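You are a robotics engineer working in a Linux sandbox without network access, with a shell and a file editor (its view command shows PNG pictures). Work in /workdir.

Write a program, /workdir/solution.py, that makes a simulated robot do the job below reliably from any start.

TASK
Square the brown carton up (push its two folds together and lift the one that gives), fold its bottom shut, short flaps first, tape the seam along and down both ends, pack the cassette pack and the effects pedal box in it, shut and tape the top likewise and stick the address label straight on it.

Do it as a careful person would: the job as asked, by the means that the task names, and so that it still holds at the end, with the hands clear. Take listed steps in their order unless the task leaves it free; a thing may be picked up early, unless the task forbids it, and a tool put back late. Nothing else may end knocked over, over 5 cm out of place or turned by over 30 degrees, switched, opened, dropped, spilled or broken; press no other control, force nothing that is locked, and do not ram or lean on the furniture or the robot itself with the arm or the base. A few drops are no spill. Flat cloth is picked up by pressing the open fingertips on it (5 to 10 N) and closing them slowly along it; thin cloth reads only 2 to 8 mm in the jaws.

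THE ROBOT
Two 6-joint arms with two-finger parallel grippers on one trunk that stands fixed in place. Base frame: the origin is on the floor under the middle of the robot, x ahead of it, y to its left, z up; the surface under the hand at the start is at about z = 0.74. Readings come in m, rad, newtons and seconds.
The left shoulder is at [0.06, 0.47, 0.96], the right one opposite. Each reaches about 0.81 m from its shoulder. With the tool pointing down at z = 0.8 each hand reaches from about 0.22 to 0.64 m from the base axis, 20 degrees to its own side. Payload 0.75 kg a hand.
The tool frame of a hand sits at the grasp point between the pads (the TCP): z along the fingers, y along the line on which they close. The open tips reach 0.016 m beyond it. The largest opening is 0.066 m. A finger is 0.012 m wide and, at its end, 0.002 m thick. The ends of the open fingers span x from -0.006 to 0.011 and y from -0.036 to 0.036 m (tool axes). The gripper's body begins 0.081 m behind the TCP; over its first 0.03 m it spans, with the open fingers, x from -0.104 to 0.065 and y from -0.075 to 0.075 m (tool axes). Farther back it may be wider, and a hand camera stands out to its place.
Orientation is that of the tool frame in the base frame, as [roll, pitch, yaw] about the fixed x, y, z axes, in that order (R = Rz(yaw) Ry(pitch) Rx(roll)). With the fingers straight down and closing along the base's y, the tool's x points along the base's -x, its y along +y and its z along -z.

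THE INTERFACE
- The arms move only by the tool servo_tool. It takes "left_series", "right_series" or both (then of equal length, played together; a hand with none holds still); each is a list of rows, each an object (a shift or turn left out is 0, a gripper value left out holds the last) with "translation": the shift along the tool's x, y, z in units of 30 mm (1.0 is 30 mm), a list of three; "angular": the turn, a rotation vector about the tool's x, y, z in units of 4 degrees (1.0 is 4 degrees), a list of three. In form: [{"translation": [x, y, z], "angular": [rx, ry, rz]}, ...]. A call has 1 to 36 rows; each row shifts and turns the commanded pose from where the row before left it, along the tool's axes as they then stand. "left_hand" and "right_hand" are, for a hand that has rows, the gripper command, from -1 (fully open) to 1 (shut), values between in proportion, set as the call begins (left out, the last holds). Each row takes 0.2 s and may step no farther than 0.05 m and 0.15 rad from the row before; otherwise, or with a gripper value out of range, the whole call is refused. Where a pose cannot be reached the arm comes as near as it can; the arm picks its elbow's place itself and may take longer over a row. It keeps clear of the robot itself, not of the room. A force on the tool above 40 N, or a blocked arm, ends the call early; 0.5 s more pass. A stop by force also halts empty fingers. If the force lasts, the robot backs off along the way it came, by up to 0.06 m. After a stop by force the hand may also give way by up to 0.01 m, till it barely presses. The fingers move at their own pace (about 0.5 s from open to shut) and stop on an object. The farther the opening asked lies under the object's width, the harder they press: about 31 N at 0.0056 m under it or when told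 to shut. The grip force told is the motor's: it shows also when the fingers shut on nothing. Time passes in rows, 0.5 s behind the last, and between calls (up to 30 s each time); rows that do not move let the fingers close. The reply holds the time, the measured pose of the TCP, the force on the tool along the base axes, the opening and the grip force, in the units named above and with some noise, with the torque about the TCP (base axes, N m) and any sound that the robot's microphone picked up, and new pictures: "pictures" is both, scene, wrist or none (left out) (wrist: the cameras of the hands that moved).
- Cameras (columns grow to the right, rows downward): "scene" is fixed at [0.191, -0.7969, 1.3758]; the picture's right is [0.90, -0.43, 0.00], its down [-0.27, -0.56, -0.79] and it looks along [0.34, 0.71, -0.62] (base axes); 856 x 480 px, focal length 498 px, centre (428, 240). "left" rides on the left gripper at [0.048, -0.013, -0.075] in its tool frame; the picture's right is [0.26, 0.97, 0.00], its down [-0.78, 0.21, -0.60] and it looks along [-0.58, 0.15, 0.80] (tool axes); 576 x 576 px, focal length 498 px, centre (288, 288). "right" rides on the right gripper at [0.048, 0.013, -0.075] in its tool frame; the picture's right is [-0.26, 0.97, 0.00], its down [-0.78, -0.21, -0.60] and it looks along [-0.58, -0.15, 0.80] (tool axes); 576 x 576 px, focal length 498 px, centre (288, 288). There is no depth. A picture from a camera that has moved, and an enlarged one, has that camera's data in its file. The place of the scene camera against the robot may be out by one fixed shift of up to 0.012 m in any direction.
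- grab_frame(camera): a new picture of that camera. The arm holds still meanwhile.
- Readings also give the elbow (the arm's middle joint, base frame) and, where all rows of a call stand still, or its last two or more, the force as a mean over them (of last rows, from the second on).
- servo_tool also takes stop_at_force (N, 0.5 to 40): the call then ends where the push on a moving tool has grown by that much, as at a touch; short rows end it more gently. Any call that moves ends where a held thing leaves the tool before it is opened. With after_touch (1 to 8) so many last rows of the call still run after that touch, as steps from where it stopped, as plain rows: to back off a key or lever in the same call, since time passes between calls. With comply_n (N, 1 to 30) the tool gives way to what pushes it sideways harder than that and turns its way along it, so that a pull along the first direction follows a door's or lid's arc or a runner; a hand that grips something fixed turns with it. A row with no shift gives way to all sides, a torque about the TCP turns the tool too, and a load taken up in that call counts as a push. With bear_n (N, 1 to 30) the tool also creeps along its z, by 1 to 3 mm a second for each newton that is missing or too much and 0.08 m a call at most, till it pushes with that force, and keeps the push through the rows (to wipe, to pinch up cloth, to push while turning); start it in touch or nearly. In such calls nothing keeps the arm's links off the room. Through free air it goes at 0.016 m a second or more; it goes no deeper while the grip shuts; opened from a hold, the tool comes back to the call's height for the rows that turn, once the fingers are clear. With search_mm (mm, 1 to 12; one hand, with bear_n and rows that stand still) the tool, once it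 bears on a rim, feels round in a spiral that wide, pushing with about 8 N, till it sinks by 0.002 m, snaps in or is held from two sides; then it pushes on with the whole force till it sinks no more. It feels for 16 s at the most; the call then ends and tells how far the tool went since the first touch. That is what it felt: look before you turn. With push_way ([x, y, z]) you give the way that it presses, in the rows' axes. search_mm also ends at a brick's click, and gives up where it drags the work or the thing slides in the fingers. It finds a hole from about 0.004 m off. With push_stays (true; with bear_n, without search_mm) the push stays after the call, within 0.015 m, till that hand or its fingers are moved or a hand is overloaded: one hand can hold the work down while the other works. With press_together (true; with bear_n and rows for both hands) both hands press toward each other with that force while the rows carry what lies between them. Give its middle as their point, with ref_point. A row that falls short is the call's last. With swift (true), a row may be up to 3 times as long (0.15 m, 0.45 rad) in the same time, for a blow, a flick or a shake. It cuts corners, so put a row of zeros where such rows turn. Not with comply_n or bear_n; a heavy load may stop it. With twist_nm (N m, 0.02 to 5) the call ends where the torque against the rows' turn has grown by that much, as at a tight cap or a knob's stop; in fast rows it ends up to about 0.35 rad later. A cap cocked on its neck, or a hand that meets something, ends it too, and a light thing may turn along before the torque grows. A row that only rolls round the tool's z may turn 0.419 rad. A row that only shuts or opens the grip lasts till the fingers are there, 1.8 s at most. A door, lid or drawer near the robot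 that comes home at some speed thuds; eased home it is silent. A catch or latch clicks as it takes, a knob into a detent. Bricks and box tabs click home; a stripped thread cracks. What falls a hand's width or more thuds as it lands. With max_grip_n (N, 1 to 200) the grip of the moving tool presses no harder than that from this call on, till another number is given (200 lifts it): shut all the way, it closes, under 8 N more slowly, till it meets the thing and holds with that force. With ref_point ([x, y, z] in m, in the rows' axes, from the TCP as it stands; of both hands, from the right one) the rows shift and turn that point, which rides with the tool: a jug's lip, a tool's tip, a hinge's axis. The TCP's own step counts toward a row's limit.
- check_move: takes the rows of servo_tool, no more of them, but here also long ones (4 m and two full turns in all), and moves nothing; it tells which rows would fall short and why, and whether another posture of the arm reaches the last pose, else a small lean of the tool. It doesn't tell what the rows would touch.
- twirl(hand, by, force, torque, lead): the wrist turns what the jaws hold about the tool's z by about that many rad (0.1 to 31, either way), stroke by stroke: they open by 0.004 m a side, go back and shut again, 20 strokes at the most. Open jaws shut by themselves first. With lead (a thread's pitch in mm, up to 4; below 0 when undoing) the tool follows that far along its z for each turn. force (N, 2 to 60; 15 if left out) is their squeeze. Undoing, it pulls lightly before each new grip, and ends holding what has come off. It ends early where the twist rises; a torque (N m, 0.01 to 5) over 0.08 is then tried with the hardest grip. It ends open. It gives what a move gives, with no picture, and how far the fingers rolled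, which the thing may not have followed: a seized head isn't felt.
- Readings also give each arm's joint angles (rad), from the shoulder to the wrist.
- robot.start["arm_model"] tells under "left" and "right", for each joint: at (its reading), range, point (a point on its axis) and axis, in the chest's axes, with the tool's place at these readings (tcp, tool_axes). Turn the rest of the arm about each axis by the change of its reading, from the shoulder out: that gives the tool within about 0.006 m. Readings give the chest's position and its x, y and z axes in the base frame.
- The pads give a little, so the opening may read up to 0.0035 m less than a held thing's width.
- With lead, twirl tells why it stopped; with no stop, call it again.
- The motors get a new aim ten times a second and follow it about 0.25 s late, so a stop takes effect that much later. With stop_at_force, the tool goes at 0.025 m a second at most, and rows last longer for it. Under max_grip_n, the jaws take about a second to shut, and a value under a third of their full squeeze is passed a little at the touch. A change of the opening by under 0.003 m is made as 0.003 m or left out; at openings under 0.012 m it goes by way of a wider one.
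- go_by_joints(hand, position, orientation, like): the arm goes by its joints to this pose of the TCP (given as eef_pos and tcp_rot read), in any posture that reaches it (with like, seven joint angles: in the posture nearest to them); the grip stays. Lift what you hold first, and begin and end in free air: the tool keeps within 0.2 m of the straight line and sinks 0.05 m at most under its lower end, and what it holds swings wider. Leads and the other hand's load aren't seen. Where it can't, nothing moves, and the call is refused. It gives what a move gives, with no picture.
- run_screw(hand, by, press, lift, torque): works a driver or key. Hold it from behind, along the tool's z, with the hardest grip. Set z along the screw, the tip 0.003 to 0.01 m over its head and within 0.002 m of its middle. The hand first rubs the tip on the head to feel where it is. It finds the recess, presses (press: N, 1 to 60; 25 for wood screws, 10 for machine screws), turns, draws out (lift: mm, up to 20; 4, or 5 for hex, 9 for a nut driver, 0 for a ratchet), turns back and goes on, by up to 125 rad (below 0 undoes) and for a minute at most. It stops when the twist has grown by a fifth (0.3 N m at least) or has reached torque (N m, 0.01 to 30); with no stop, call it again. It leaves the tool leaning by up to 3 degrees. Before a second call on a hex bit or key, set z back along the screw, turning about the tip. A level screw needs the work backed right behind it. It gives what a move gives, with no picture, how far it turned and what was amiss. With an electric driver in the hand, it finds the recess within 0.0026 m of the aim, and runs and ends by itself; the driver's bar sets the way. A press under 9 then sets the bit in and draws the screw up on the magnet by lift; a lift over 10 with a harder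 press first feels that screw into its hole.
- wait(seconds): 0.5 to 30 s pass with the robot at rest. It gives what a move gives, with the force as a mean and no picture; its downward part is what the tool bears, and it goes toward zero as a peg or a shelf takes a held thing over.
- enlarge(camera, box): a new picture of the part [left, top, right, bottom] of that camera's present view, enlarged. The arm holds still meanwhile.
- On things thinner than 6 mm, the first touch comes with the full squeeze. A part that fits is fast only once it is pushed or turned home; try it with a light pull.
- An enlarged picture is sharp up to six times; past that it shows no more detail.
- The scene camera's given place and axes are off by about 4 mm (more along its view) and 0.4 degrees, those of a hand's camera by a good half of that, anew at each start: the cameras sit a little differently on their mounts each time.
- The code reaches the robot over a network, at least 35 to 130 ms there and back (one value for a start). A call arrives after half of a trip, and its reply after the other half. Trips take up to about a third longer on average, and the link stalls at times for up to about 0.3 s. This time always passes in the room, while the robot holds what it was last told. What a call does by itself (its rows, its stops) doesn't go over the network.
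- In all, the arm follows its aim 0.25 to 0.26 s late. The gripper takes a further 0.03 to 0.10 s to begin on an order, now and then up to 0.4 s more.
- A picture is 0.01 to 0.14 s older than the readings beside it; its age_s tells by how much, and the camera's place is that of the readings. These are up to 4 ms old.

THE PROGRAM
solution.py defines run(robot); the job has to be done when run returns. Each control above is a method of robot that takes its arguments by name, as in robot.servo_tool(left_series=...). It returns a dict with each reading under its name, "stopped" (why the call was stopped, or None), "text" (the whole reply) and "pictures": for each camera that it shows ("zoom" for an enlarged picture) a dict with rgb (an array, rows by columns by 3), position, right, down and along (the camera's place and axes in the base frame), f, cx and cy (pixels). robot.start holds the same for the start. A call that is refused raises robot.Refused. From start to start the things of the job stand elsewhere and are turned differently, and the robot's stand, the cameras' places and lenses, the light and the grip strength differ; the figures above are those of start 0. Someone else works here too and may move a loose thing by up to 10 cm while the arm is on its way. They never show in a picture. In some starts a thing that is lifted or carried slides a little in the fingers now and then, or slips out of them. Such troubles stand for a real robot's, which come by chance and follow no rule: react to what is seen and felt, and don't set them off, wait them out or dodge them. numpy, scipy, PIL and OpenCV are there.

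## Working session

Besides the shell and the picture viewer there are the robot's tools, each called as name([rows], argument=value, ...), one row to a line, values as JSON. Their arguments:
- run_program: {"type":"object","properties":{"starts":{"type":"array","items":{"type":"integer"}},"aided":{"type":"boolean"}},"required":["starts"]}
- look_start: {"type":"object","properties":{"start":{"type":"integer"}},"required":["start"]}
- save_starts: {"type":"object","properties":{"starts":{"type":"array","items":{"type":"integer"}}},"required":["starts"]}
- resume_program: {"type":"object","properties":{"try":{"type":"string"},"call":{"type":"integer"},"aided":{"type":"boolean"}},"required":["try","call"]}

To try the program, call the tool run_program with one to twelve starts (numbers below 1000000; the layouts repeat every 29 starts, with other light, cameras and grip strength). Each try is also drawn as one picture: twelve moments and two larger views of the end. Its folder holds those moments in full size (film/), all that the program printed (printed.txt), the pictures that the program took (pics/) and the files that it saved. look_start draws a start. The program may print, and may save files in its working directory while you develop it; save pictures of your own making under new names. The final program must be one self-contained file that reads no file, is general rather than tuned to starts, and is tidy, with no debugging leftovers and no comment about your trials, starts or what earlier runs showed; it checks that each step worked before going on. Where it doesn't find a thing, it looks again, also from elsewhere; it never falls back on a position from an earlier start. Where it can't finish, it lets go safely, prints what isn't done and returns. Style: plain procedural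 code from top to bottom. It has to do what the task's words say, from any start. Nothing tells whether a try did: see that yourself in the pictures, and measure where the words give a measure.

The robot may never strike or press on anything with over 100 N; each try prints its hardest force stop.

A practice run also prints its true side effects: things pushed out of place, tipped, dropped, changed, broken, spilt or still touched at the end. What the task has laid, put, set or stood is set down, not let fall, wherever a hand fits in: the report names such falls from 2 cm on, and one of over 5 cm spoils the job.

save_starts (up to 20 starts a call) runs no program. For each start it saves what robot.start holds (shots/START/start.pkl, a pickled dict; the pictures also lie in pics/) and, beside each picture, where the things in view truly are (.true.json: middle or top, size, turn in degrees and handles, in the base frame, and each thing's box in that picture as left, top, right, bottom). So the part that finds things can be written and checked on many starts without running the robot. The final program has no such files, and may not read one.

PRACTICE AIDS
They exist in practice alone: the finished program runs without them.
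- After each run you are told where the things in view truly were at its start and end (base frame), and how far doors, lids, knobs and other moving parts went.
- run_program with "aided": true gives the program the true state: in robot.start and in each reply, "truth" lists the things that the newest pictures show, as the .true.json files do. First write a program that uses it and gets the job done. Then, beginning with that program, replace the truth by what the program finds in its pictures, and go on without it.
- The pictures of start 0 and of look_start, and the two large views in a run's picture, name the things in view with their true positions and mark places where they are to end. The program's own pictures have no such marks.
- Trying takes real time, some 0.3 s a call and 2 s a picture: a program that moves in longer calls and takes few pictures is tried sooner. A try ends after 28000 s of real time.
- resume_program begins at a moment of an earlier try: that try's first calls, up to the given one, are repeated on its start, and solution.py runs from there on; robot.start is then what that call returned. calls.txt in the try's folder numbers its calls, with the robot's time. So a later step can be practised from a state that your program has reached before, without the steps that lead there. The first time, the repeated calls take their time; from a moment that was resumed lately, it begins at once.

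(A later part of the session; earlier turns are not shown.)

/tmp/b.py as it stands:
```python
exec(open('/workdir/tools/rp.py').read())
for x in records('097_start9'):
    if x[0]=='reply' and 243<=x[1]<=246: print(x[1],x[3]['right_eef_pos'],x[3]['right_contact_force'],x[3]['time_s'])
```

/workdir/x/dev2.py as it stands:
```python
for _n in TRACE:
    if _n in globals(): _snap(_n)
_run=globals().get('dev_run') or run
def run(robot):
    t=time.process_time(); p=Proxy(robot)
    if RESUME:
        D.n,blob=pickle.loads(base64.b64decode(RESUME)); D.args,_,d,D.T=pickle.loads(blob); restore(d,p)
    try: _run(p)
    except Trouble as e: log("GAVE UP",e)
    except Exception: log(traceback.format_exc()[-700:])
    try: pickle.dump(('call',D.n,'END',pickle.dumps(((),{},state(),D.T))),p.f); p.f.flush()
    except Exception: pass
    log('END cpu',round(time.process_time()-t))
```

```bash
cd /workdir; ls; wc -l f/*; ./b.py; wc -l solution.py; cat b.py | head -80
```

```text
__pycache__
b.py
bak
exp
f
mk.sh
pics
runs
shots
solution.py
src
start0
tools
view
x
   116 f/10_base.py
   155 f/20_arm.py
   282 f/25_move.py
   254 f/30_see.py
   181 f/40_cal.py
   399 f/50_find.py
   222 f/55_poses.py
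   234 f/58_places.py
   175 f/60_carry.py
   115 f/62_square.py
   128 f/64_fold.py
   101 f/66_tape.py
   143 f/68_pack.py
    45 f/90_run.py
  2550 total
2666 solution.py
#!/usr/bin/env python3
# b.py [-r RUN NAME[:k]] extra files   |   b.py final
import sys,glob,pickle,base64,py_compile
a=sys.argv[1:]; s=''.join(open(f).read() for f in sorted(glob.glob('/workdir/f/*.py')))
def records(run):
    f=open(glob.glob(f'/workdir/runs/{run}*')[0]+'/rec.pkl','rb')
    try:
        while True: yield pickle.load(f)
    except EOFError: pass
if a!=['final']:
    res=''
    if a and a[0]=='-r':
        name,k=(a[2].split(':')+['0'])[:2]; got=[x for x in records(a[1]) if x[0]=='call' and x[2]==name][int(k)]
        res=base64.b64encode(pickle.dumps((got[1],got[3]))).decode(); print('resume at call',got[1]); a=a[3:]
    s+=open('/workdir/x/dev.py').read()+open('/workdir/x/hooks.py').read()+''.join(open('/workdir/'+f).read() for f in a)+f'RESUME={res!r}\n'+open('/workdir/x/dev2.py').read()
open('/workdir/solution.py','w').write(s.rstrip('\n')+'\n'); py_compile.compile('/workdir/solution.py',doraise=True)
```

run_program(starts=[29,31,32,34], aided=true)

```text
start 29: the program ran to its end; ended at 1321 s after 760 calls; force stops 0; side effects: post tapes broken; picture: runs/113_start29/film.png
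truly, at the start (base frame, m): brown carton middle [0.459, -0.203, 0.742], turned -56.0 degrees; cassette pack middle [0.473, 0.024, 0.775], turned 75.0 degrees; brown carton inside top [0.422, -0.228, 0.818], turned -56.0 degrees; effects pedal box middle [0.35, 0.133, 0.764], turned -138.0 degrees; address label middle [0.612, 0.03, 0.815], turned -129.0 degrees; brown carton front bottom flap middle [0.385, -0.253, 0.742], turned to 0.0 degrees (shut 90.0, open 0.0); brown carton left bottom flap middle [0.372, -0.226, 0.748], turned to 0.0 degrees (shut 90.0, open 0.0); brown carton back bottom flap middle [0.47, -0.377, 0.751], turned to 0.0 degrees (shut 90.0, open 0.0); brown carton left wall middle [0.442, -0.178, 0.748], turned to 2.0 degrees (shut 90.0, open 0.0); brown carton back wall middle [0.543, -0.327, 0.751], turned to 178.0 degrees (shut 90.0, open 0.0); brown carton left top flap middle [0.512, -0.131, 0.748], turned to 0.0 degrees (shut 90.0, open 0.0); brown carton front top flap middle [0.532, -0.153, 0.742], turned to 0.0 degrees (shut 90.0, open 0.0); brown carton back top flap middle [0.617, -0.277, 0.751], turned to 0.0 degrees (shut 90.0, open 0.0); label feeder middle [0.632, 0.013, 0.777], turned -129.0 degrees; red tape gun middle [0.523, -0.584, 0.769], turned -10.0 degrees
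truly, at the end (base frame, m): brown carton middle [0.382, -0.188, 0.792], turned 127.0 degrees; address label middle [0.415, -0.163, 0.845], turned -142.0 degrees; red tape gun middle [0.527, -0.583, 0.769], turned -6.0 degrees; brown carton left top flap middle [0.484, -0.196, 0.839], turned to 90.0 degrees (shut 90.0, open 0.0); brown carton left wall middle [0.508, -0.227, 0.792], turned to 89.2 degrees (shut 90.0, open 0.0)
truly, parts that move: brown carton front bottom flap turns from 90 (shut) to 0 (open) degrees: 0 at the start, -0.2 to 90.3 on the way, 90 at the end; brown carton left bottom flap turns from 90 (shut) to 0 (open) degrees: 0 at the start, 0 to 110.3 on the way, 89.7 at the end; brown carton back bottom flap turns from 90 (shut) to 0 (open) degrees: 0 at the start, -0.1 to 90.4 on the way, 90 at the end; brown carton left wall turns from 90 (shut) to 0 (open) degrees: 2 at the start, 2 to 133.1 on the way, 89.2 at the end; brown carton back wall turns from 90 (shut) to 0 (open) degrees: 178 at the start, 46.9 to 178 on the way, 90.8 at the end; brown carton left top flap turns from 90 (shut) to 0 (open) degrees: 0 at the start, 0 to 109.7 on the way, 90 at the end; brown carton front top flap turns from 90 (shut) to 0 (open) degrees: 0 at the start, -0.5 to 90.4 on the way, 90.3 at the end; brown carton back top flap turns from 90 (shut) to 0 (open) degrees: 0 at the start, -0.2 to 90.4 on the way, 90.2 at the end
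The carton is packed, taped and labelled.

start 31: the program ran to its end; ended at 473 s after 340 calls; force stops 4, the hardest at 48 N; side effects: none; picture: runs/113_start31/film.png
truly, at the start (base frame, m): brown carton middle [0.49, -0.055, 0.742], turned -90.0 degrees; cassette pack middle [0.506, 0.219, 0.775], turned -127.0 degrees; brown carton inside top [0.445, -0.055, 0.818], turned -90.0 degrees; effects pedal box middle [0.401, 0.102, 0.764], turned 19.0 degrees; address label middle [0.62, 0.24, 0.815], turned -90.0 degrees; brown carton left bottom flap middle [0.405, -0.025, 0.748], turned to 0.0 degrees (shut 90.0, open 0.0); brown carton front bottom flap middle [0.401, -0.055, 0.742], turned to 0.0 degrees (shut 90.0, open 0.0); brown carton back bottom flap middle [0.401, -0.205, 0.751], turned to 0.0 degrees (shut 90.0, open 0.0); brown carton left wall middle [0.49, -0.025, 0.748], turned to 2.0 degrees (shut 90.0, open 0.0); brown carton back wall middle [0.49, -0.205, 0.751], turned to 178.0 degrees (shut 90.0, open 0.0); label feeder middle [0.646, 0.24, 0.777], turned -90.0 degrees; brown carton left top flap middle [0.575, -0.025, 0.748], turned to 0.0 degrees (shut 90.0, open 0.0); brown carton front top flap middle [0.579, -0.055, 0.742], turned to 0.0 degrees (shut 90.0, open 0.0); brown carton back top flap middle [0.579, -0.205, 0.751], turned to 0.0 degrees (shut 90.0, open 0.0)
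truly, at the end (base frame, m): brown carton middle [0.515, -0.102, 0.742], turned -115.0 degrees; cassette pack middle [0.506, 0.219, 0.775], turned -127.0 degrees; brown carton inside top [0.475, -0.083, 0.819], turned -115.0 degrees; effects pedal box middle [0.397, 0.276, 0.764], turned -42.0 degrees; address label middle [0.62, 0.24, 0.815], turned -90.0 degrees; red tape gun middle [0.529, -0.486, 0.769], turned 10.0 degrees; label feeder middle [0.646, 0.24, 0.777], turned -90.0 degrees
truly, parts that move: brown carton left bottom flap turns from 90 (shut) to 0 (open) degrees: 0 at the start, -1.1 to 0.1 on the way, -1.1 at the end; brown carton front bottom flap turns from 90 (shut) to 0 (open) degrees: 0 at the start, -0.4 to 0 on the way, -0.1 at the end; brown carton back bottom flap turns from 90 (shut) to 0 (open) degrees: 0 at the start, 0 to 0 on the way, 0 at the end; brown carton left wall turns from 90 (shut) to 0 (open) degrees: 2 at the start, 2 to 2 on the way, 2 at the end; brown carton back wall turns from 90 (shut) to 0 (open) degrees: 178 at the start, 178 to 178 on the way, 178 at the end; brown carton left top flap turns from 90 (shut) to 0 (open) degrees: 0 at the start, -0.1 to 0 on the way, -0.1 at the end; brown carton front top flap turns from 90 (shut) to 0 (open) degrees: 0 at the start, 0 to 0.5 on the way, 0.5 at the end; brown carton back top flap turns from 90 (shut) to 0 (open) degrees: 0 at the start, 0 to 0 on the way, 0 at the end
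Trying again, since a hand met something.
Trying again, since a hand met something.
Trying again, since a hand met something.
Stopped, since a hand met something. Not done: squaring the carton up, shutting and taping the bottom, packing the goods, shutting and taping the top, sticking the label on.

start 32: the program ran to its end; ended at 474 s after 350 calls; force stops 4, the hardest at 58 N; side effects: none; picture: runs/113_start32/film.png
truly, at the start (base frame, m): brown carton middle [0.486, -0.189, 0.742], turned -100.0 degrees; cassette pack middle [0.479, 0.197, 0.775], turned 116.0 degrees; brown carton inside top [0.442, -0.181, 0.818], turned -100.0 degrees; effects pedal box middle [0.513, 0.035, 0.764], turned -55.0 degrees; address label middle [0.643, 0.169, 0.815], turned -111.0 degrees; brown carton left bottom flap middle [0.407, -0.144, 0.748], turned to 0.0 degrees (shut 90.0, open 0.0); brown carton front bottom flap middle [0.398, -0.173, 0.742], turned to 0.0 degrees (shut 90.0, open 0.0); brown carton back bottom flap middle [0.372, -0.321, 0.751], turned to 0.0 degrees (shut 90.0, open 0.0); brown carton left wall middle [0.491, -0.159, 0.748], turned to 2.0 degrees (shut 90.0, open 0.0); brown carton back wall middle [0.459, -0.336, 0.751], turned to 178.0 degrees (shut 90.0, open 0.0)
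truly, at the end (base frame, m): brown carton middle [0.495, -0.177, 0.742], turned -125.0 degrees; cassette pack middle [0.479, 0.197, 0.775], turned 116.0 degrees; brown carton inside top [0.459, -0.152, 0.819], turned -125.0 degrees; effects pedal box middle [0.397, 0.107, 0.764], turned -72.0 degrees; address label middle [0.643, 0.169, 0.815], turned -111.0 degrees; brown carton right top flap middle [0.462, -0.374, 0.745], turned to 0.4 degrees (shut 90.0, open 0.0); red tape gun middle [0.525, -0.551, 0.769], turned -3.0 degrees; brown carton back top flap middle [0.483, -0.351, 0.751], turned to -0.0 degrees (shut 90.0, open 0.0); brown carton back wall middle [0.41, -0.3, 0.751], turned to 178.0 degrees (shut 90.0, open 0.0); brown carton back bottom flap middle [0.337, -0.25, 0.751], turned to 0.0 degrees (shut 90.0, open 0.0); brown carton front top flap middle [0.568, -0.228, 0.742], turned to 0.5 degrees (shut 90.0, open 0.0); brown carton left top flap middle [0.582, -0.201, 0.748], turned to -0.1 degrees (shut 90.0, open 0.0); brown carton left wall middle [0.513, -0.153, 0.748], turned to 2.0 degrees (shut 90.0, open 0.0)
truly, parts that move: brown carton left bottom flap turns from 90 (shut) to 0 (open) degrees: 0 at the start, -1.2 to 0.3 on the way, -1.2 at the end; brown carton front bottom flap turns from 90 (shut) to 0 (open) degrees: 0 at the start, -0.2 to 0 on the way, -0.2 at the end; brown carton back bottom flap turns from 90 (shut) to 0 (open) degrees: 0 at the start, 0 to 0 on the way, 0 at the end; brown carton left wall turns from 90 (shut) to 0 (open) degrees: 2 at the start, 2 to 2 on the way, 2 at the end; brown carton back wall turns from 90 (shut) to 0 (open) degrees: 178 at the start, 178 to 178 on the way, 178 at the end; brown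 carton back top flap turns from 90 (shut) to 0 (open) degrees: 0 at the start, 0 to 0 on the way, -0 at the end; brown carton front top flap turns from 90 (shut) to 0 (open) degrees: 0 at the start, 0 to 0.5 on the way, 0.5 at the end; brown carton left top flap turns from 90 (shut) to 0 (open) degrees: 0 at the start, -0.1 to 0 on the way, -0.1 at the end
Trying again, since a hand met something.
Trying again, since a hand met something.
Trying again, since a hand met something.
Stopped, since a hand met something. Not done: squaring the carton up, shutting and taping the bottom, packing the goods, shutting and taping the top, sticking the label on.

start 34: the program ran to its end; ended at 1274 s after 749 calls; force stops 0; side effects: none; picture: runs/113_start34/film.png
truly, at the start (base frame, m): brown carton middle [0.464, -0.137, 0.742], turned -59.0 degrees; cassette pack middle [0.423, 0.248, 0.775], turned -107.0 degrees; brown carton inside top [0.426, -0.16, 0.818], turned -59.0 degrees; effects pedal box middle [0.457, 0.085, 0.764], turned 73.0 degrees; address label middle [0.646, 0.123, 0.815], turned -124.0 degrees; brown carton left bottom flap middle [0.376, -0.154, 0.748], turned to 0.0 degrees (shut 90.0, open 0.0); brown carton front bottom flap middle [0.387, -0.182, 0.742], turned to 0.0 degrees (shut 90.0, open 0.0); brown carton left wall middle [0.449, -0.111, 0.748], turned to 2.0 degrees (shut 90.0, open 0.0); brown carton left top flap middle [0.522, -0.068, 0.748], turned to 0.0 degrees (shut 90.0, open 0.0); label feeder middle [0.667, 0.108, 0.777], turned -124.0 degrees; brown carton back bottom flap middle [0.464, -0.311, 0.751], turned to 0.0 degrees (shut 90.0, open 0.0); brown carton front top flap middle [0.54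, -0.092, 0.742], turned to 0.0 degrees (shut 90.0, open 0.0); brown carton back wall middle [0.54, -0.266, 0.751], turned to 178.0 degrees (shut 90.0, open 0.0); brown carton back top flap middle [0.617, -0.221, 0.751], turned to 0.0 degrees (shut 90.0, open 0.0)
truly, at the end (base frame, m): brown carton middle [0.395, -0.198, 0.792], turned 127.0 degrees; address label middle [0.428, -0.171, 0.845], turned -142.0 degrees; red tape gun middle [0.541, -0.453, 0.769], turned 34.0 degrees; brown carton left top flap middle [0.497, -0.206, 0.839], turned to 89.9 degrees (shut 90.0, open 0.0); brown carton left wall middle [0.521, -0.236, 0.792], turned to 89.1 degrees (shut 90.0, open 0.0); brown carton front top flap middle [0.426, -0.175, 0.843], turned to 90.2 degrees (shut 90.0, open 0.0)
truly, parts that move: brown carton left bottom flap turns from 90 (shut) to 0 (open) degrees: 0 at the start, 0 to 105.1 on the way, 89.7 at the end; brown carton front bottom flap turns from 90 (shut) to 0 (open) degrees: 0 at the start, -1 to 90.3 on the way, 90 at the end; brown carton left wall turns from 90 (shut) to 0 (open) degrees: 2 at the start, 2 to 132.8 on the way, 89.1 at the end; brown carton left top flap turns from 90 (shut) to 0 (open) degrees: 0 at the start, 0 to 102.7 on the way, 89.9 at the end; brown carton back bottom flap turns from 90 (shut) to 0 (open) degrees: 0 at the start, -0.2 to 90.3 on the way, 90 at the end; brown carton front top flap turns from 90 (shut) to 0 (open) degrees: 0 at the start, -1.3 to 90.3 on the way, 90.2 at the end; brown carton back wall turns from 90 (shut) to 0 (open) degrees: 178 at the start, 47.2 to 178 on the way, 90.9 at the end; brown carton back top flap turns from 90 (shut) to 0 (open) degrees: 0 at the start, -0.4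 to 90.3 on the way, 90.2 at the end
Trying again, since the cassette pack is not where it was.
The carton is packed, taped and labelled.
```

```bash
cd /workdir; cat f/10_base.py f/20_arm.py f/25_move.py
```

```text
"""Sets up the flat carton, packs it, tapes it and labels it.

The arms and cameras are first calibrated on the leaflet. Things are then found by
fitting their edges to the pictures, and every step is checked before the next one.
Lengths are in metres, forces in newtons, joint angles in radians and all other
angles in degrees.
"""
import re
from functools import partial
from itertools import combinations, product
from types import SimpleNamespace

import cv2
import numpy as np
from scipy.optimize import least_squares
from scipy.spatial.transform import Rotation

S = SimpleNamespace()      # what is known of the robot and of the things on the table


class Trouble(Exception):
    """A step did not work."""


# ---------------------------------------------------------------- geometry

def vec(*values):
    return np.array(values[0] if len(values) == 1 else values, float)


UP = vec(0, 0, 1)
TABLE = 0.74


def norm(v):
    return np.linalg.norm(v, axis=-1)


def unit(v):
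    return v / norm(v)[..., None]


def wrap(angle, period=360):
    return (angle + period / 2) % period - period / 2


def sin(angle):
    return np.sin(np.radians(angle))


def cos(angle):
    return np.cos(np.radians(angle))


def heading(yaw):
    return vec(cos(yaw), sin(yaw), 0)


def yaw_of(v):
    return np.degrees(np.arctan2(v[1], v[0]))


def rot(rotvec):
    return Rotation.from_rotvec(rotvec).as_matrix()


def rotvec(R):
    return Rotation.from_matrix(R).as_rotvec()


def turn(axis, angle):
    return rot(axis * np.radians(angle))


def frame(z, x):
    """The axes with this z, and with x as near to the given one as it can be."""
    z = unit(z)
    x = unit(x - z * (x @ z))
    return np.column_stack([x, np.cross(z, x), z])


def lean(side, angle):
    """The direction of fingers that point down from a hand leaning to that side."""
    return -side * sin(angle) - UP * cos(angle)


def at_height(p, z):
    return vec(p[0], p[1], z)


def between(keys, steps):
    """The rows of numbers after the first one, with steps filled in between."""
    keys = vec(keys)
    return [a + (b - a) * k / steps for a, b in zip(keys, keys[1:]) for k in range(1, steps + 1)]


def block(origin, R, low, high):
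    """A box as (middle, axes, half sizes), from its corners in the given frame."""
    low, high = vec(low), vec(high)
    return origin + R @ (low + high) / 2, R, (high - low) / 2


def box_distance(points, box):
    middle, R, half = box
    out = np.abs((points - middle) @ R) - half
    return norm(np.maximum(out, 0)) + np.minimum(out.max(-1), 0)


def balls_in(box, radius):
    """Balls (x, y, z, r) that roughly fill a box."""
    middle, R, half = box
    inner = np.maximum(half - radius * 0.75, 0)
    grid = vec(list(product(*(np.linspace(-e, e, 1 + int(np.ceil(1.6 * e / radius))) for e in inner))))
    return np.column_stack([middle + grid @ R.T, np.full(len(grid), radius)])


# ---------------------------------------------------------------- the arms

HANDS = LEFT, RIGHT = 'left', 'right'
OTHER = {LEFT: RIGHT, RIGHT: LEFT}
SIDE = {LEFT: -1.0, RIGHT: 1.0}
SHOULDER = {LEFT: vec(0.06, 0.47, 0.96), RIGHT: vec(0.06, -0.47, 0.96)}
UPPER_ARM, CRANK, FOREARM, HAND = 0.30585, 0.1959, 0.3, 0.1997
LOWEST = vec(-2.2, -1.815, 0.30, -3.05, -1.83, -3.05)
HIGHEST = vec(2.2, 1.22, 3.0, 3.05, 2.199, 3.05)
TIP = 0.016                # the fingertips lie this far beyond the TCP
WIDE = 0.066
DOWN = frame(-UP, vec(-1, 0, 0))
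TRUNK = [block(np.zeros(3), np.eye(3), (-0.3, -0.6, 0), (0.167, 0.6, 0.841)),
         block(np.zeros(3), np.eye(3), (-0.3, -0.6, 0), (0.06, 0.6, 0.9))]


def about_axis(axis, angle):
    i, j = (axis + 1) % 3, (axis + 2) % 3
    R = np.zeros(np.shape(angle) + (3, 3))
    R[..., axis, axis] = 1
    R[..., i, i] = R[..., j, j] = np.cos(angle)
    R[..., j, i], R[..., i, j] = np.sin(angle), -np.sin(angle)
    return R


def links(h, q):
    """TCP, tool axes, elbow and wrist for one posture or for an array of them."""
    q = np.moveaxis(q, -1, 0)
    base = about_axis(2, q[0])
    elbow = SHOULDER[h] + (base @ about_axis(1, q[1] + CRANK))[..., 2] * UPPER_ARM
    fore = base @ about_axis(1, q[1] + q[2])
    wrist = elbow + fore[..., 2] * FOREARM
    R = fore @ about_axis(2, q[3]) @ about_axis(1, q[4]) @ about_axis(2, q[5])
    return wrist + R[..., 2] * HAND, R, elbow, wrist


def tool_pose(h, q):
    return links(h, q)[:2]


def postures(h, p, R):
    """The two postures (wrist bent either way) that give a pose, if it is in reach."""
    d = p - R[:, 2] * HAND - SHOULDER[h]
    far = norm(d)
    if not 0.05 < far < UPPER_ARM + FOREARM:
        return []
    q0, slope = np.arctan2(d[1], d[0]), np.arctan2(norm(d[:2]), d[2])
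    q1 = slope - np.arccos((UPPER_ARM ** 2 + far ** 2 - FOREARM ** 2) / (2 * UPPER_ARM * far)) - CRANK
    q2 = slope + np.arccos((FOREARM ** 2 + far ** 2 - UPPER_ARM ** 2) / (2 * FOREARM * far)) - q1
    M = (about_axis(2, q0) @ about_axis(1, q1 + q2)).T @ R
    q3, q4, q5 = np.arctan2(M[1, 2], M[0, 2]), np.arccos(np.clip(M[2, 2], -1, 1)), np.arctan2(M[2, 1], -M[2, 0])
    return [vec(q0, q1, q2, q3, q4, q5), wrap(vec(q0, q1, q2, q3 + np.pi, -q4, q5 + np.pi), 2 * np.pi)]


def slack(h, q):
    """How far the joints stay from their limits."""
    q = q - S.offset[h]
    return np.minimum(q - LOWEST, HIGHEST - q).min()


def follow(h, q, poses):
    """The postures that lead on from q through the poses, or None if the arm cannot follow."""
    out = []
    for pose in poses:
        options = postures(h, *pose[:2])
        if not options:
            return None
        step = min((wrap(option - q, 2 * np.pi) for option in options), key=lambda d: np.abs(d).sum())
        q = q + step
        if slack(h, q) < 0.02:
            return None
        out.append(q)
    return vec(out)


def jacobian(h, q):
    p, R, elbow, wrist = links(h, q)
    base = about_axis(2, q[0])
    fore = base @ about_axis(1, q[1] + q[2])
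    axes = vec(UP, base[:, 1], base[:, 1], fore[:, 2], (fore @ about_axis(2, q[3]))[:, 1], R[:, 2])
    through = vec(SHOULDER[h], SHOULDER[h], elbow, wrist, wrist, wrist)
    return np.hstack([np.cross(axes, p - through), axes]).T


def torques(h, q, force, point):
    """Joint torques for a force (base axes) that the tool exerts at a point (tool axes)."""
    return jacobian(h, q).T @ np.r_[force, np.cross(tool_pose(h, q)[1] @ point, force)]


# ---------------------------------------------------------------- keeping clear

def arm_balls(h, q, width, carried=True):
    """Centres and radii of balls that fill the arm and what it holds, for an array of postures."""
    finger = vec([0.002, 0.002, 0.011, 0.005], [0.006, 0.003, -0.003, 0.006], [-0.003, 0.003, -0.003, 0.006],
                 [0.009, 0.006, -0.02, 0.008], [-0.008, 0.006, -0.02, 0.008], [0.013, 0.009, -0.04, 0.011],
                 [-0.013, 0.009, -0.04, 0.011], [0.015, 0.012, -0.062, 0.014], [-0.015, 0.012, -0.062, 0.014])
    finger = finger + vec(0, width / 2, 0, 0)
    body = [[x, y, -0.095, 0.02] for x in (-0.009, 0.009) for y in (-0.06, -0.03, 0, 0.03, 0.06)]
    body += [[0.052, 0.013 * SIDE[h], -0.083, 0.02], [-0.08, 0, -0.112, 0.032], [-0.045, 0, -0.13, 0.018],
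             [0, 0, -0.135, 0.038], [0, 0, -0.17, 0.038], [0, 0, -0.2, 0.038]]
    local = np.vstack([finger, finger * vec(1, -1, 1, 1), body, S.carried[h] if carried else np.zeros((0, 4))])
    p, R, elbow, wrist = links(h, q)
    t = np.linspace(0.15, 1, 7)[:, None]
    centres = np.concatenate([p[:, None] + local[:, :3] @ np.swapaxes(R, 1, 2),
                              wrist[:, None] + t * (elbow - wrist)[:, None],
                              elbow[:, None] + t[:4] * (SHOULDER[h] - elbow)[:, None]], 1)
    return centres, np.r_[local[:, 3], [0.038] * 7, [0.045] * 4]


def clearance(h, q, skip=(), width=None, carried=True):
    """For each posture, the least distance from the arm to everything that is not skipped."""
    centres, radii = arm_balls(h, np.atleast_2d(q), S.width[h] if width is None else width, carried)
    gaps = [box_distance(centres, box) for name, boxes in S.things.items() if name not in skip for box in boxes]
    gaps += [box_distance(centres, box) for box in TRUNK if 'trunk' not in skip]
    if 'table' not in skip:
        gaps.append(centres[..., 2] - TABLE)
    if 'arm' not in skip:
        others, other_radii = arm_balls(OTHER[h], S.q[OTHER[h]][None], S.width[OTHER[h]])
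        square = (centres ** 2).sum(-1)[..., None] + (others[0] ** 2).sum(-1) - 2 * centres @ others[0].T
        gaps.append((np.sqrt(np.maximum(square, 0)) - other_radii).min(-1))
    return (np.min(gaps, 0) - radii).min(1)


def route(h, goal):
    """Postures by which the arm gets to the goal without touching anything, or None."""
    start = S.q[h]
    ends = [(q, min(S.gap, clearance(h, q)[0] - 0.003)) for q in (start, goal)]

    def free(a, b):
        line = np.linspace(a, b, 2 + int(np.abs(b - a).max() / 0.04))
        need = np.min([np.minimum(S.gap, gap + 0.06 * np.abs(line - q).max(1)) for q, gap in ends], 0)
        return (clearance(h, line) >= need).all()

    def raised(q):
        p, R = tool_pose(h, q)
        higher = [follow(h, q, [(p + UP * z - R[:, 2] * back, R)]) for z in (0.05, 0.12, 0.2) for back in (0, 0.05)]
        higher = [x[0] for x in higher if x is not None] + [q - vec(0, a, 0, 0, 0, 0) for a in (0.2, 0.4, 0.7)]
        return [q] + [x for x in higher if slack(h, x) > 0.05 and free(q, x)]

    if free(start, goal):
        return [goal]
    outs, ins = raised(start), raised(goal)
    ways = [[a, b] for a in outs for b in ins]
    for _ in range(400):
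        a, b = outs[S.rng.integers(len(outs))], ins[S.rng.integers(len(ins))]
        via = a + (b - a) * S.rng.uniform(0, 1, 6) + S.rng.normal(0, 0.3, 6) - vec(0, 0.2, 0, 0, 0, 0)
        if slack(h, via) > 0.05:
            ways.append([a, via, b])
    weight = vec(3, 3, 2, 1, 1, 0.5)
    for way in sorted(ways, key=lambda w: norm(np.diff([start, *w, goal], axis=0) * weight).sum() + len(w)):
        if all(free(a, b) for a, b in zip(way, way[1:])):
            return [q for q in way if q is not start and q is not goal] + [goal]
    return None


# ---------------------------------------------------------------- moving
# A pose is (position, axes) or (position, axes, force that the hand is to exert).

PLAY = vec(2.4, 8.2, 6.8, 2.7, 3.8, 3.5) / 1000      # how far friction keeps each joint behind its aim
SAG = vec(0, 3.6, 1.9, 12.5, 4.8, 20) / 1000         # give per N m of the arm's own weight
STIFFNESS = vec(260, 285, 300, 48, 90, 12)
NO_FORCE = np.zeros(3)


def joint_signs(h):
    return vec(SIDE[h], 1, 1, SIDE[h], 1, SIDE[h])


def read_pose(h):
    return vec(S.reply[h + '_eef_pos']), Rotation.from_euler('xyz', S.reply[h + '_tcp_rot']).as_matrix()


def take_readings(reply):
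    """Notes where the arms are. The coarse joint readings are refined with the pose reading."""
    S.reply = reply
    S.heard += reply.get('heard') or ''
    for h in HANDS:
        q = vec(reply[h + '_joint angles'])[[0, 1, 3, 4, 5, 6]] * joint_signs(h)
        (p, R), (p0, R0), J = read_pose(h), tool_pose(h, q), jacobian(h, q)
        miss = np.r_[p - p0, rotvec(R @ R0.T)]
        S.q[h] = q + J.T @ np.linalg.solve(J @ J.T + np.diag([0.003] * 3 + [0.1] * 3), miss) + S.offset[h]
        S.width[h] = reply[h + '_width']


def where(h):
    return tool_pose(h, S.q[h])


def aim(h):
    return tool_pose(h, S.goal[h])


def aim_here(h):
    """Starts afresh from where the arm has got to, as the robot does after a stop."""
    S.goal[h], S.way[h], S.trim[h], S.bend[h] = S.q[h], np.zeros(6), np.zeros(6), np.zeros(6)
    S.sent[h] = tool_pose(h, command(h, S.q[h], NO_FORCE))


def command(h, q, force):
    """The posture to ask for, so that the soft joints rest at q while the hand exerts the force."""
    elbow, wrist = links(h, q)[2:]
    outward = heading(np.degrees(q[0]))
    upper, fore = (elbow - SHOULDER[h]) @ outward, (wrist - elbow) @ outward
    own = torques(h, q, UP * 7.85, vec(-0.008, 0, -0.11)) - vec(0, 10.8 * upper + 3.4 * fore, 3.4 * fore, 0, 0, 0)
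    push = torques(h, q, force, S.contact[h])
    load = torques(h, q, UP * S.load[h][0], S.load[h][1])
    bend = push / STIFFNESS
    S.way[h] = np.clip(S.way[h] + (q - S.goal[h] + 0.15 * (bend - S.bend[h])) / 0.0015, -1, 1)
    S.goal[h], S.bend[h], S.force[h] = q, bend, force
    play = PLAY + vec(0, 0.00155 * abs(own + push + load)[1], 0, 0, 0, 0)
    return q - S.offset[h] + S.trim[h] + SAG * own + bend + load / STIFFNESS + play * S.way[h]


def line(a, b, step, spin, count=1):
    """The poses after a, up to b, at most a step and a spin (degrees) apart."""
    (p, R, F), (p2, R2, F2) = (*a, NO_FORCE)[:3], (*b, NO_FORCE)[:3]
    w = rotvec(R.T @ R2)
    count = int(np.ceil(max(count, norm(p2 - p) / step, np.degrees(norm(w)) / spin, norm(F2 - F) / 2.5)))
    return [(p + (p2 - p) * t, R @ rot(w * t), F + (F2 - F) * t) for t in np.arange(1, count + 1) / count]


def through(poses, step=0.02, spin=6):
    return [pose for a, b in zip(poses, poses[1:]) for pose in line(a, b, step, spin)]


def path(h, *poses, step=0.02, spin=6):
    """The rows from the hand's present aim through the poses."""
    return through([(*aim(h), S.force[h]), *poses], step, spin)


def check_grips():
    for h in HANDS:
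        if S.width[h] < 0.5 * S.gripped[h]:
            S.gripped[h] = 0
            raise Trouble(f'something slipped out of the {h} hand')


def was_stopped():
    """Tells whether the last call ended early for a harmless reason. Any other reason is trouble."""
    stopped = S.reply['stopped']
    for h in HANDS if stopped else ():
        aim_here(h)
    check_grips()
    if stopped and 'left the tool' not in stopped:
        raise Trouble('a hand met something')
    return bool(stopped)


def as_row(a, b):
    return {'translation': (a[1].T @ (b[0] - a[0]) / 0.03).tolist(),
            'angular': (np.degrees(rotvec(a[1].T @ b[1])) / 4).tolist()}


def play(paths, grips=None, tries=6):
    """Plays lists of poses, one list a hand, together. grips gives openings to go to."""
    count = max(len(poses) for poses in paths.values())
    paths = {h: poses + poses[-1:] * (count - len(poses)) for h, poses in paths.items()}
    plans = {h: follow(h, S.goal[h], poses) for h, poses in paths.items()}
    if any(plan is None for plan in plans.values()) or not tries:
        raise Trouble('a pose cannot be reached')
    resting = {h: [(*aim(h), S.force[h])] * count for h in HANDS}
    sent, steps = {h: [S.sent[h]] for h in paths}, []
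    for k in range(count):
        asked = {h: tool_pose(h, command(h, plans[h][k], (*paths[h][k], NO_FORCE)[2])) for h in paths}
        parts = max(len(line(sent[h][-1], asked[h], 0.048, 8.3)) for h in paths)
        steps += [k] * parts
        for h in paths:
            sent[h] += [pose[:2] for pose in line(sent[h][-1], asked[h], 0.048, 8.3, parts)]
            S.sent[h] = sent[h][-1]
    hands = {h + '_hand': float(np.clip(1 - 2 * width / WIDE, -1, 1)) for h, width in (grips or {}).items()}
    S.gripped.update({h: 0 for h in grips or {}})
    for k in range(0, len(steps), 36):
        rows = {h + '_series': list(map(as_row, sent[h][k:k + 36], sent[h][k + 1:])) for h in paths}
        take_readings(S.robot.servo_tool(**rows, **hands))
        short = dict(re.findall(r'(left|right) hand out of reach.*?row (\d+)', S.reply['text']))
        if short and not S.reply['stopped']:
            row = k + min(map(int, short.values()))
            return fall_short({h: sent[h][row - (h in short):] for h in paths}, {h: plans[h][steps[row - 1]] for h in paths})
        if was_stopped():
            row = re.search(r'row (\d+)', S.reply['stopped'])
            done = steps[min(k + int(row[1]) - 1, len(steps) - 1) if row else k]
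            return play({h: poses[done:done + 1] + poses[done:] for h, poses in (resting | paths).items()}, grips, tries - 1)


def fall_short(rest, goals):
    """The robot has ended a move at the first of these poses. That will do if the last one is near."""
    for h, poses in rest.items():
        S.sent[h], S.goal[h] = poses[0], goals[h]
    check_grips()
    if max(norm(poses[-1][0] - poses[0][0]) for poses in rest.values()) > 0.016:
        raise Trouble('a pose cannot be reached')


def move(h, *poses, step=0.02, spin=6, grip=None):
    play({h: path(h, *poses, step=step, spin=spin)}, None if grip is None else {h: grip})


def shift(h, by, step=0.02, grip=None):
    p, R = aim(h)
    move(h, (p + by, R), step=step, grip=grip)


def grip(h, width):
    play({h: [(*aim(h), S.force[h])] * 2}, {h: width})


def press(h, force):
    move(h, (*aim(h), force))


def lag(h):
    """How far the point with which the hand works stays behind its aim."""
    (p, R), (p2, R2) = aim(h), where(h)
    return p - p2 + (R - R2) @ S.contact[h]


def feel(h, pose, force, most=0.015):
    """Presses on the surface that should be at the pose, and tells how far off it really is."""
    way, off = unit(force), np.zeros(3)
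    while norm(off) < most:
        move(h, (pose[0] + off, pose[1], force), step=0.005)
        miss = lag(h) @ way
        off = off - way * miss
        if miss > -0.002:
            break
    if norm(off) > most:
        raise Trouble(f'the {h} hand did not meet what it felt for')
    move(h, (pose[0] + off, pose[1], force))
    return off


def poised(point, R, x=0.0, y=0.0):
    """The pose that puts the fingertips (or a point beside them) at a place."""
    return point - R @ vec(x, y, TIP), R


def moved(pose, by):
    return (pose[0] + by, *pose[1:])


def turned(pose, point, axis, angle):
    Q = turn(axis, angle)
    return (point + Q @ (pose[0] - point), Q @ pose[1], *pose[2:])


def settle(h, tolerance=0.0015):
    """In free air: corrects what friction has left of the last move."""
    play({h: [aim(h)] * 2})
    for _ in range(3):
        if norm(lag(h)) < tolerance:
            return
        miss = S.goal[h] - S.q[h]
        S.trim[h] = S.trim[h] + np.where(miss * S.way[h] > 0, np.clip(miss, -0.015, 0.015), 0)
        S.way[h] = np.where(np.abs(miss) > 0.002, np.sign(miss), S.way[h])
        play({h: [aim(h)] * 4})


def pause(seconds):
    take_readings(S.robot.wait(seconds=seconds))


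def hop(h, q, splits=4):
    """One move by the joints. A move that the robot refuses is made in two halves."""
    asked = command(h, q, NO_FORCE)
    p, R = S.sent[h] = tool_pose(h, asked)
    try:
        take_readings(S.robot.go_by_joints(hand=h, position=p.tolist(),
                                           orientation=Rotation.from_matrix(R).as_euler('xyz').tolist(),
                                           like=np.insert(asked * joint_signs(h), 2, 0).tolist()))
    except S.robot.Refused:
        aim_here(h)
        if not splits:
            raise Trouble(f'the {h} arm would not take a posture')
        hop(h, (S.q[h] + q) / 2, splits - 1)
        hop(h, q, splits - 1)
    was_stopped()


def travel(h, goal):
    """Takes the arm to a posture through free air."""
    way = route(h, goal)
    if way is None:
        raise Trouble(f'there is no free way for the {h} arm')
    for end in way:
        start = S.q[h]
        aim_here(h)
        for q in np.linspace(start, end, 2 + int(np.max(np.abs(end - start) / vec(0.7, 0.5, 0.6, 1.6, 1, 3))))[1:]:
            hop(h, q)


def is_smooth(plan):
    return plan is not None and np.abs(np.diff(plan, axis=0)).max(initial=0) < 0.6


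def plans(h, poses):
    """The arrays of postures, one for each way of bending the wrist, that lead through the poses."""
    rows = [poses[0]] + through(poses, 0.03, 8)
    found = [follow(h, q, rows) for q in postures(h, *poses[0][:2])]
    return [q for q in found if is_smooth(q)]


def ease(h, plan):
    """How far a plan stays from the joint limits and from the stretched wrist."""
    return min(slack(h, plan), np.abs(plan[:, 4]).min() + 0.15, 0.35)


def approach(h, *poses, grip_to=None):
    """Travels to the first pose, in a posture from which the hand can go on through the others."""
    options = plans(h, poses)
    if not options:
        raise Trouble(f'a place is out of reach of the {h} hand')
    if grip_to is not None:
        grip(h, grip_to)
    travel(h, max(options, key=lambda q: ease(h, q) - 0.02 * np.abs(q[0] - S.q[h]).sum())[0])


def bring(h, *poses):
    """Like approach, but in a straight line where that can be done."""
    first = path(h, poses[0])
    plan = follow(h, S.goal[h], first + through(poses))
    if is_smooth(plan) and clearance(h, plan[:len(first)]).min() > 0.012:
        move(h, poses[0], spin=4)
    else:
        approach(h, *poses)


def take_up(h, balls=(), weight=0.0, middle=NO_FORCE):
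    """Notes what the hand carries (in tool axes), or that it carries nothing."""
    S.gripped[h] = S.width[h] if weight else 0
    S.carried[h], S.load[h], S.contact[h] = vec(balls).reshape(-1, 4), (weight, middle), vec(0, 0, TIP)


def in_tool(h, balls):
    p, R = where(h)
    return np.column_stack([(balls[:, :3] - p) @ R, balls[:, 3]])
```

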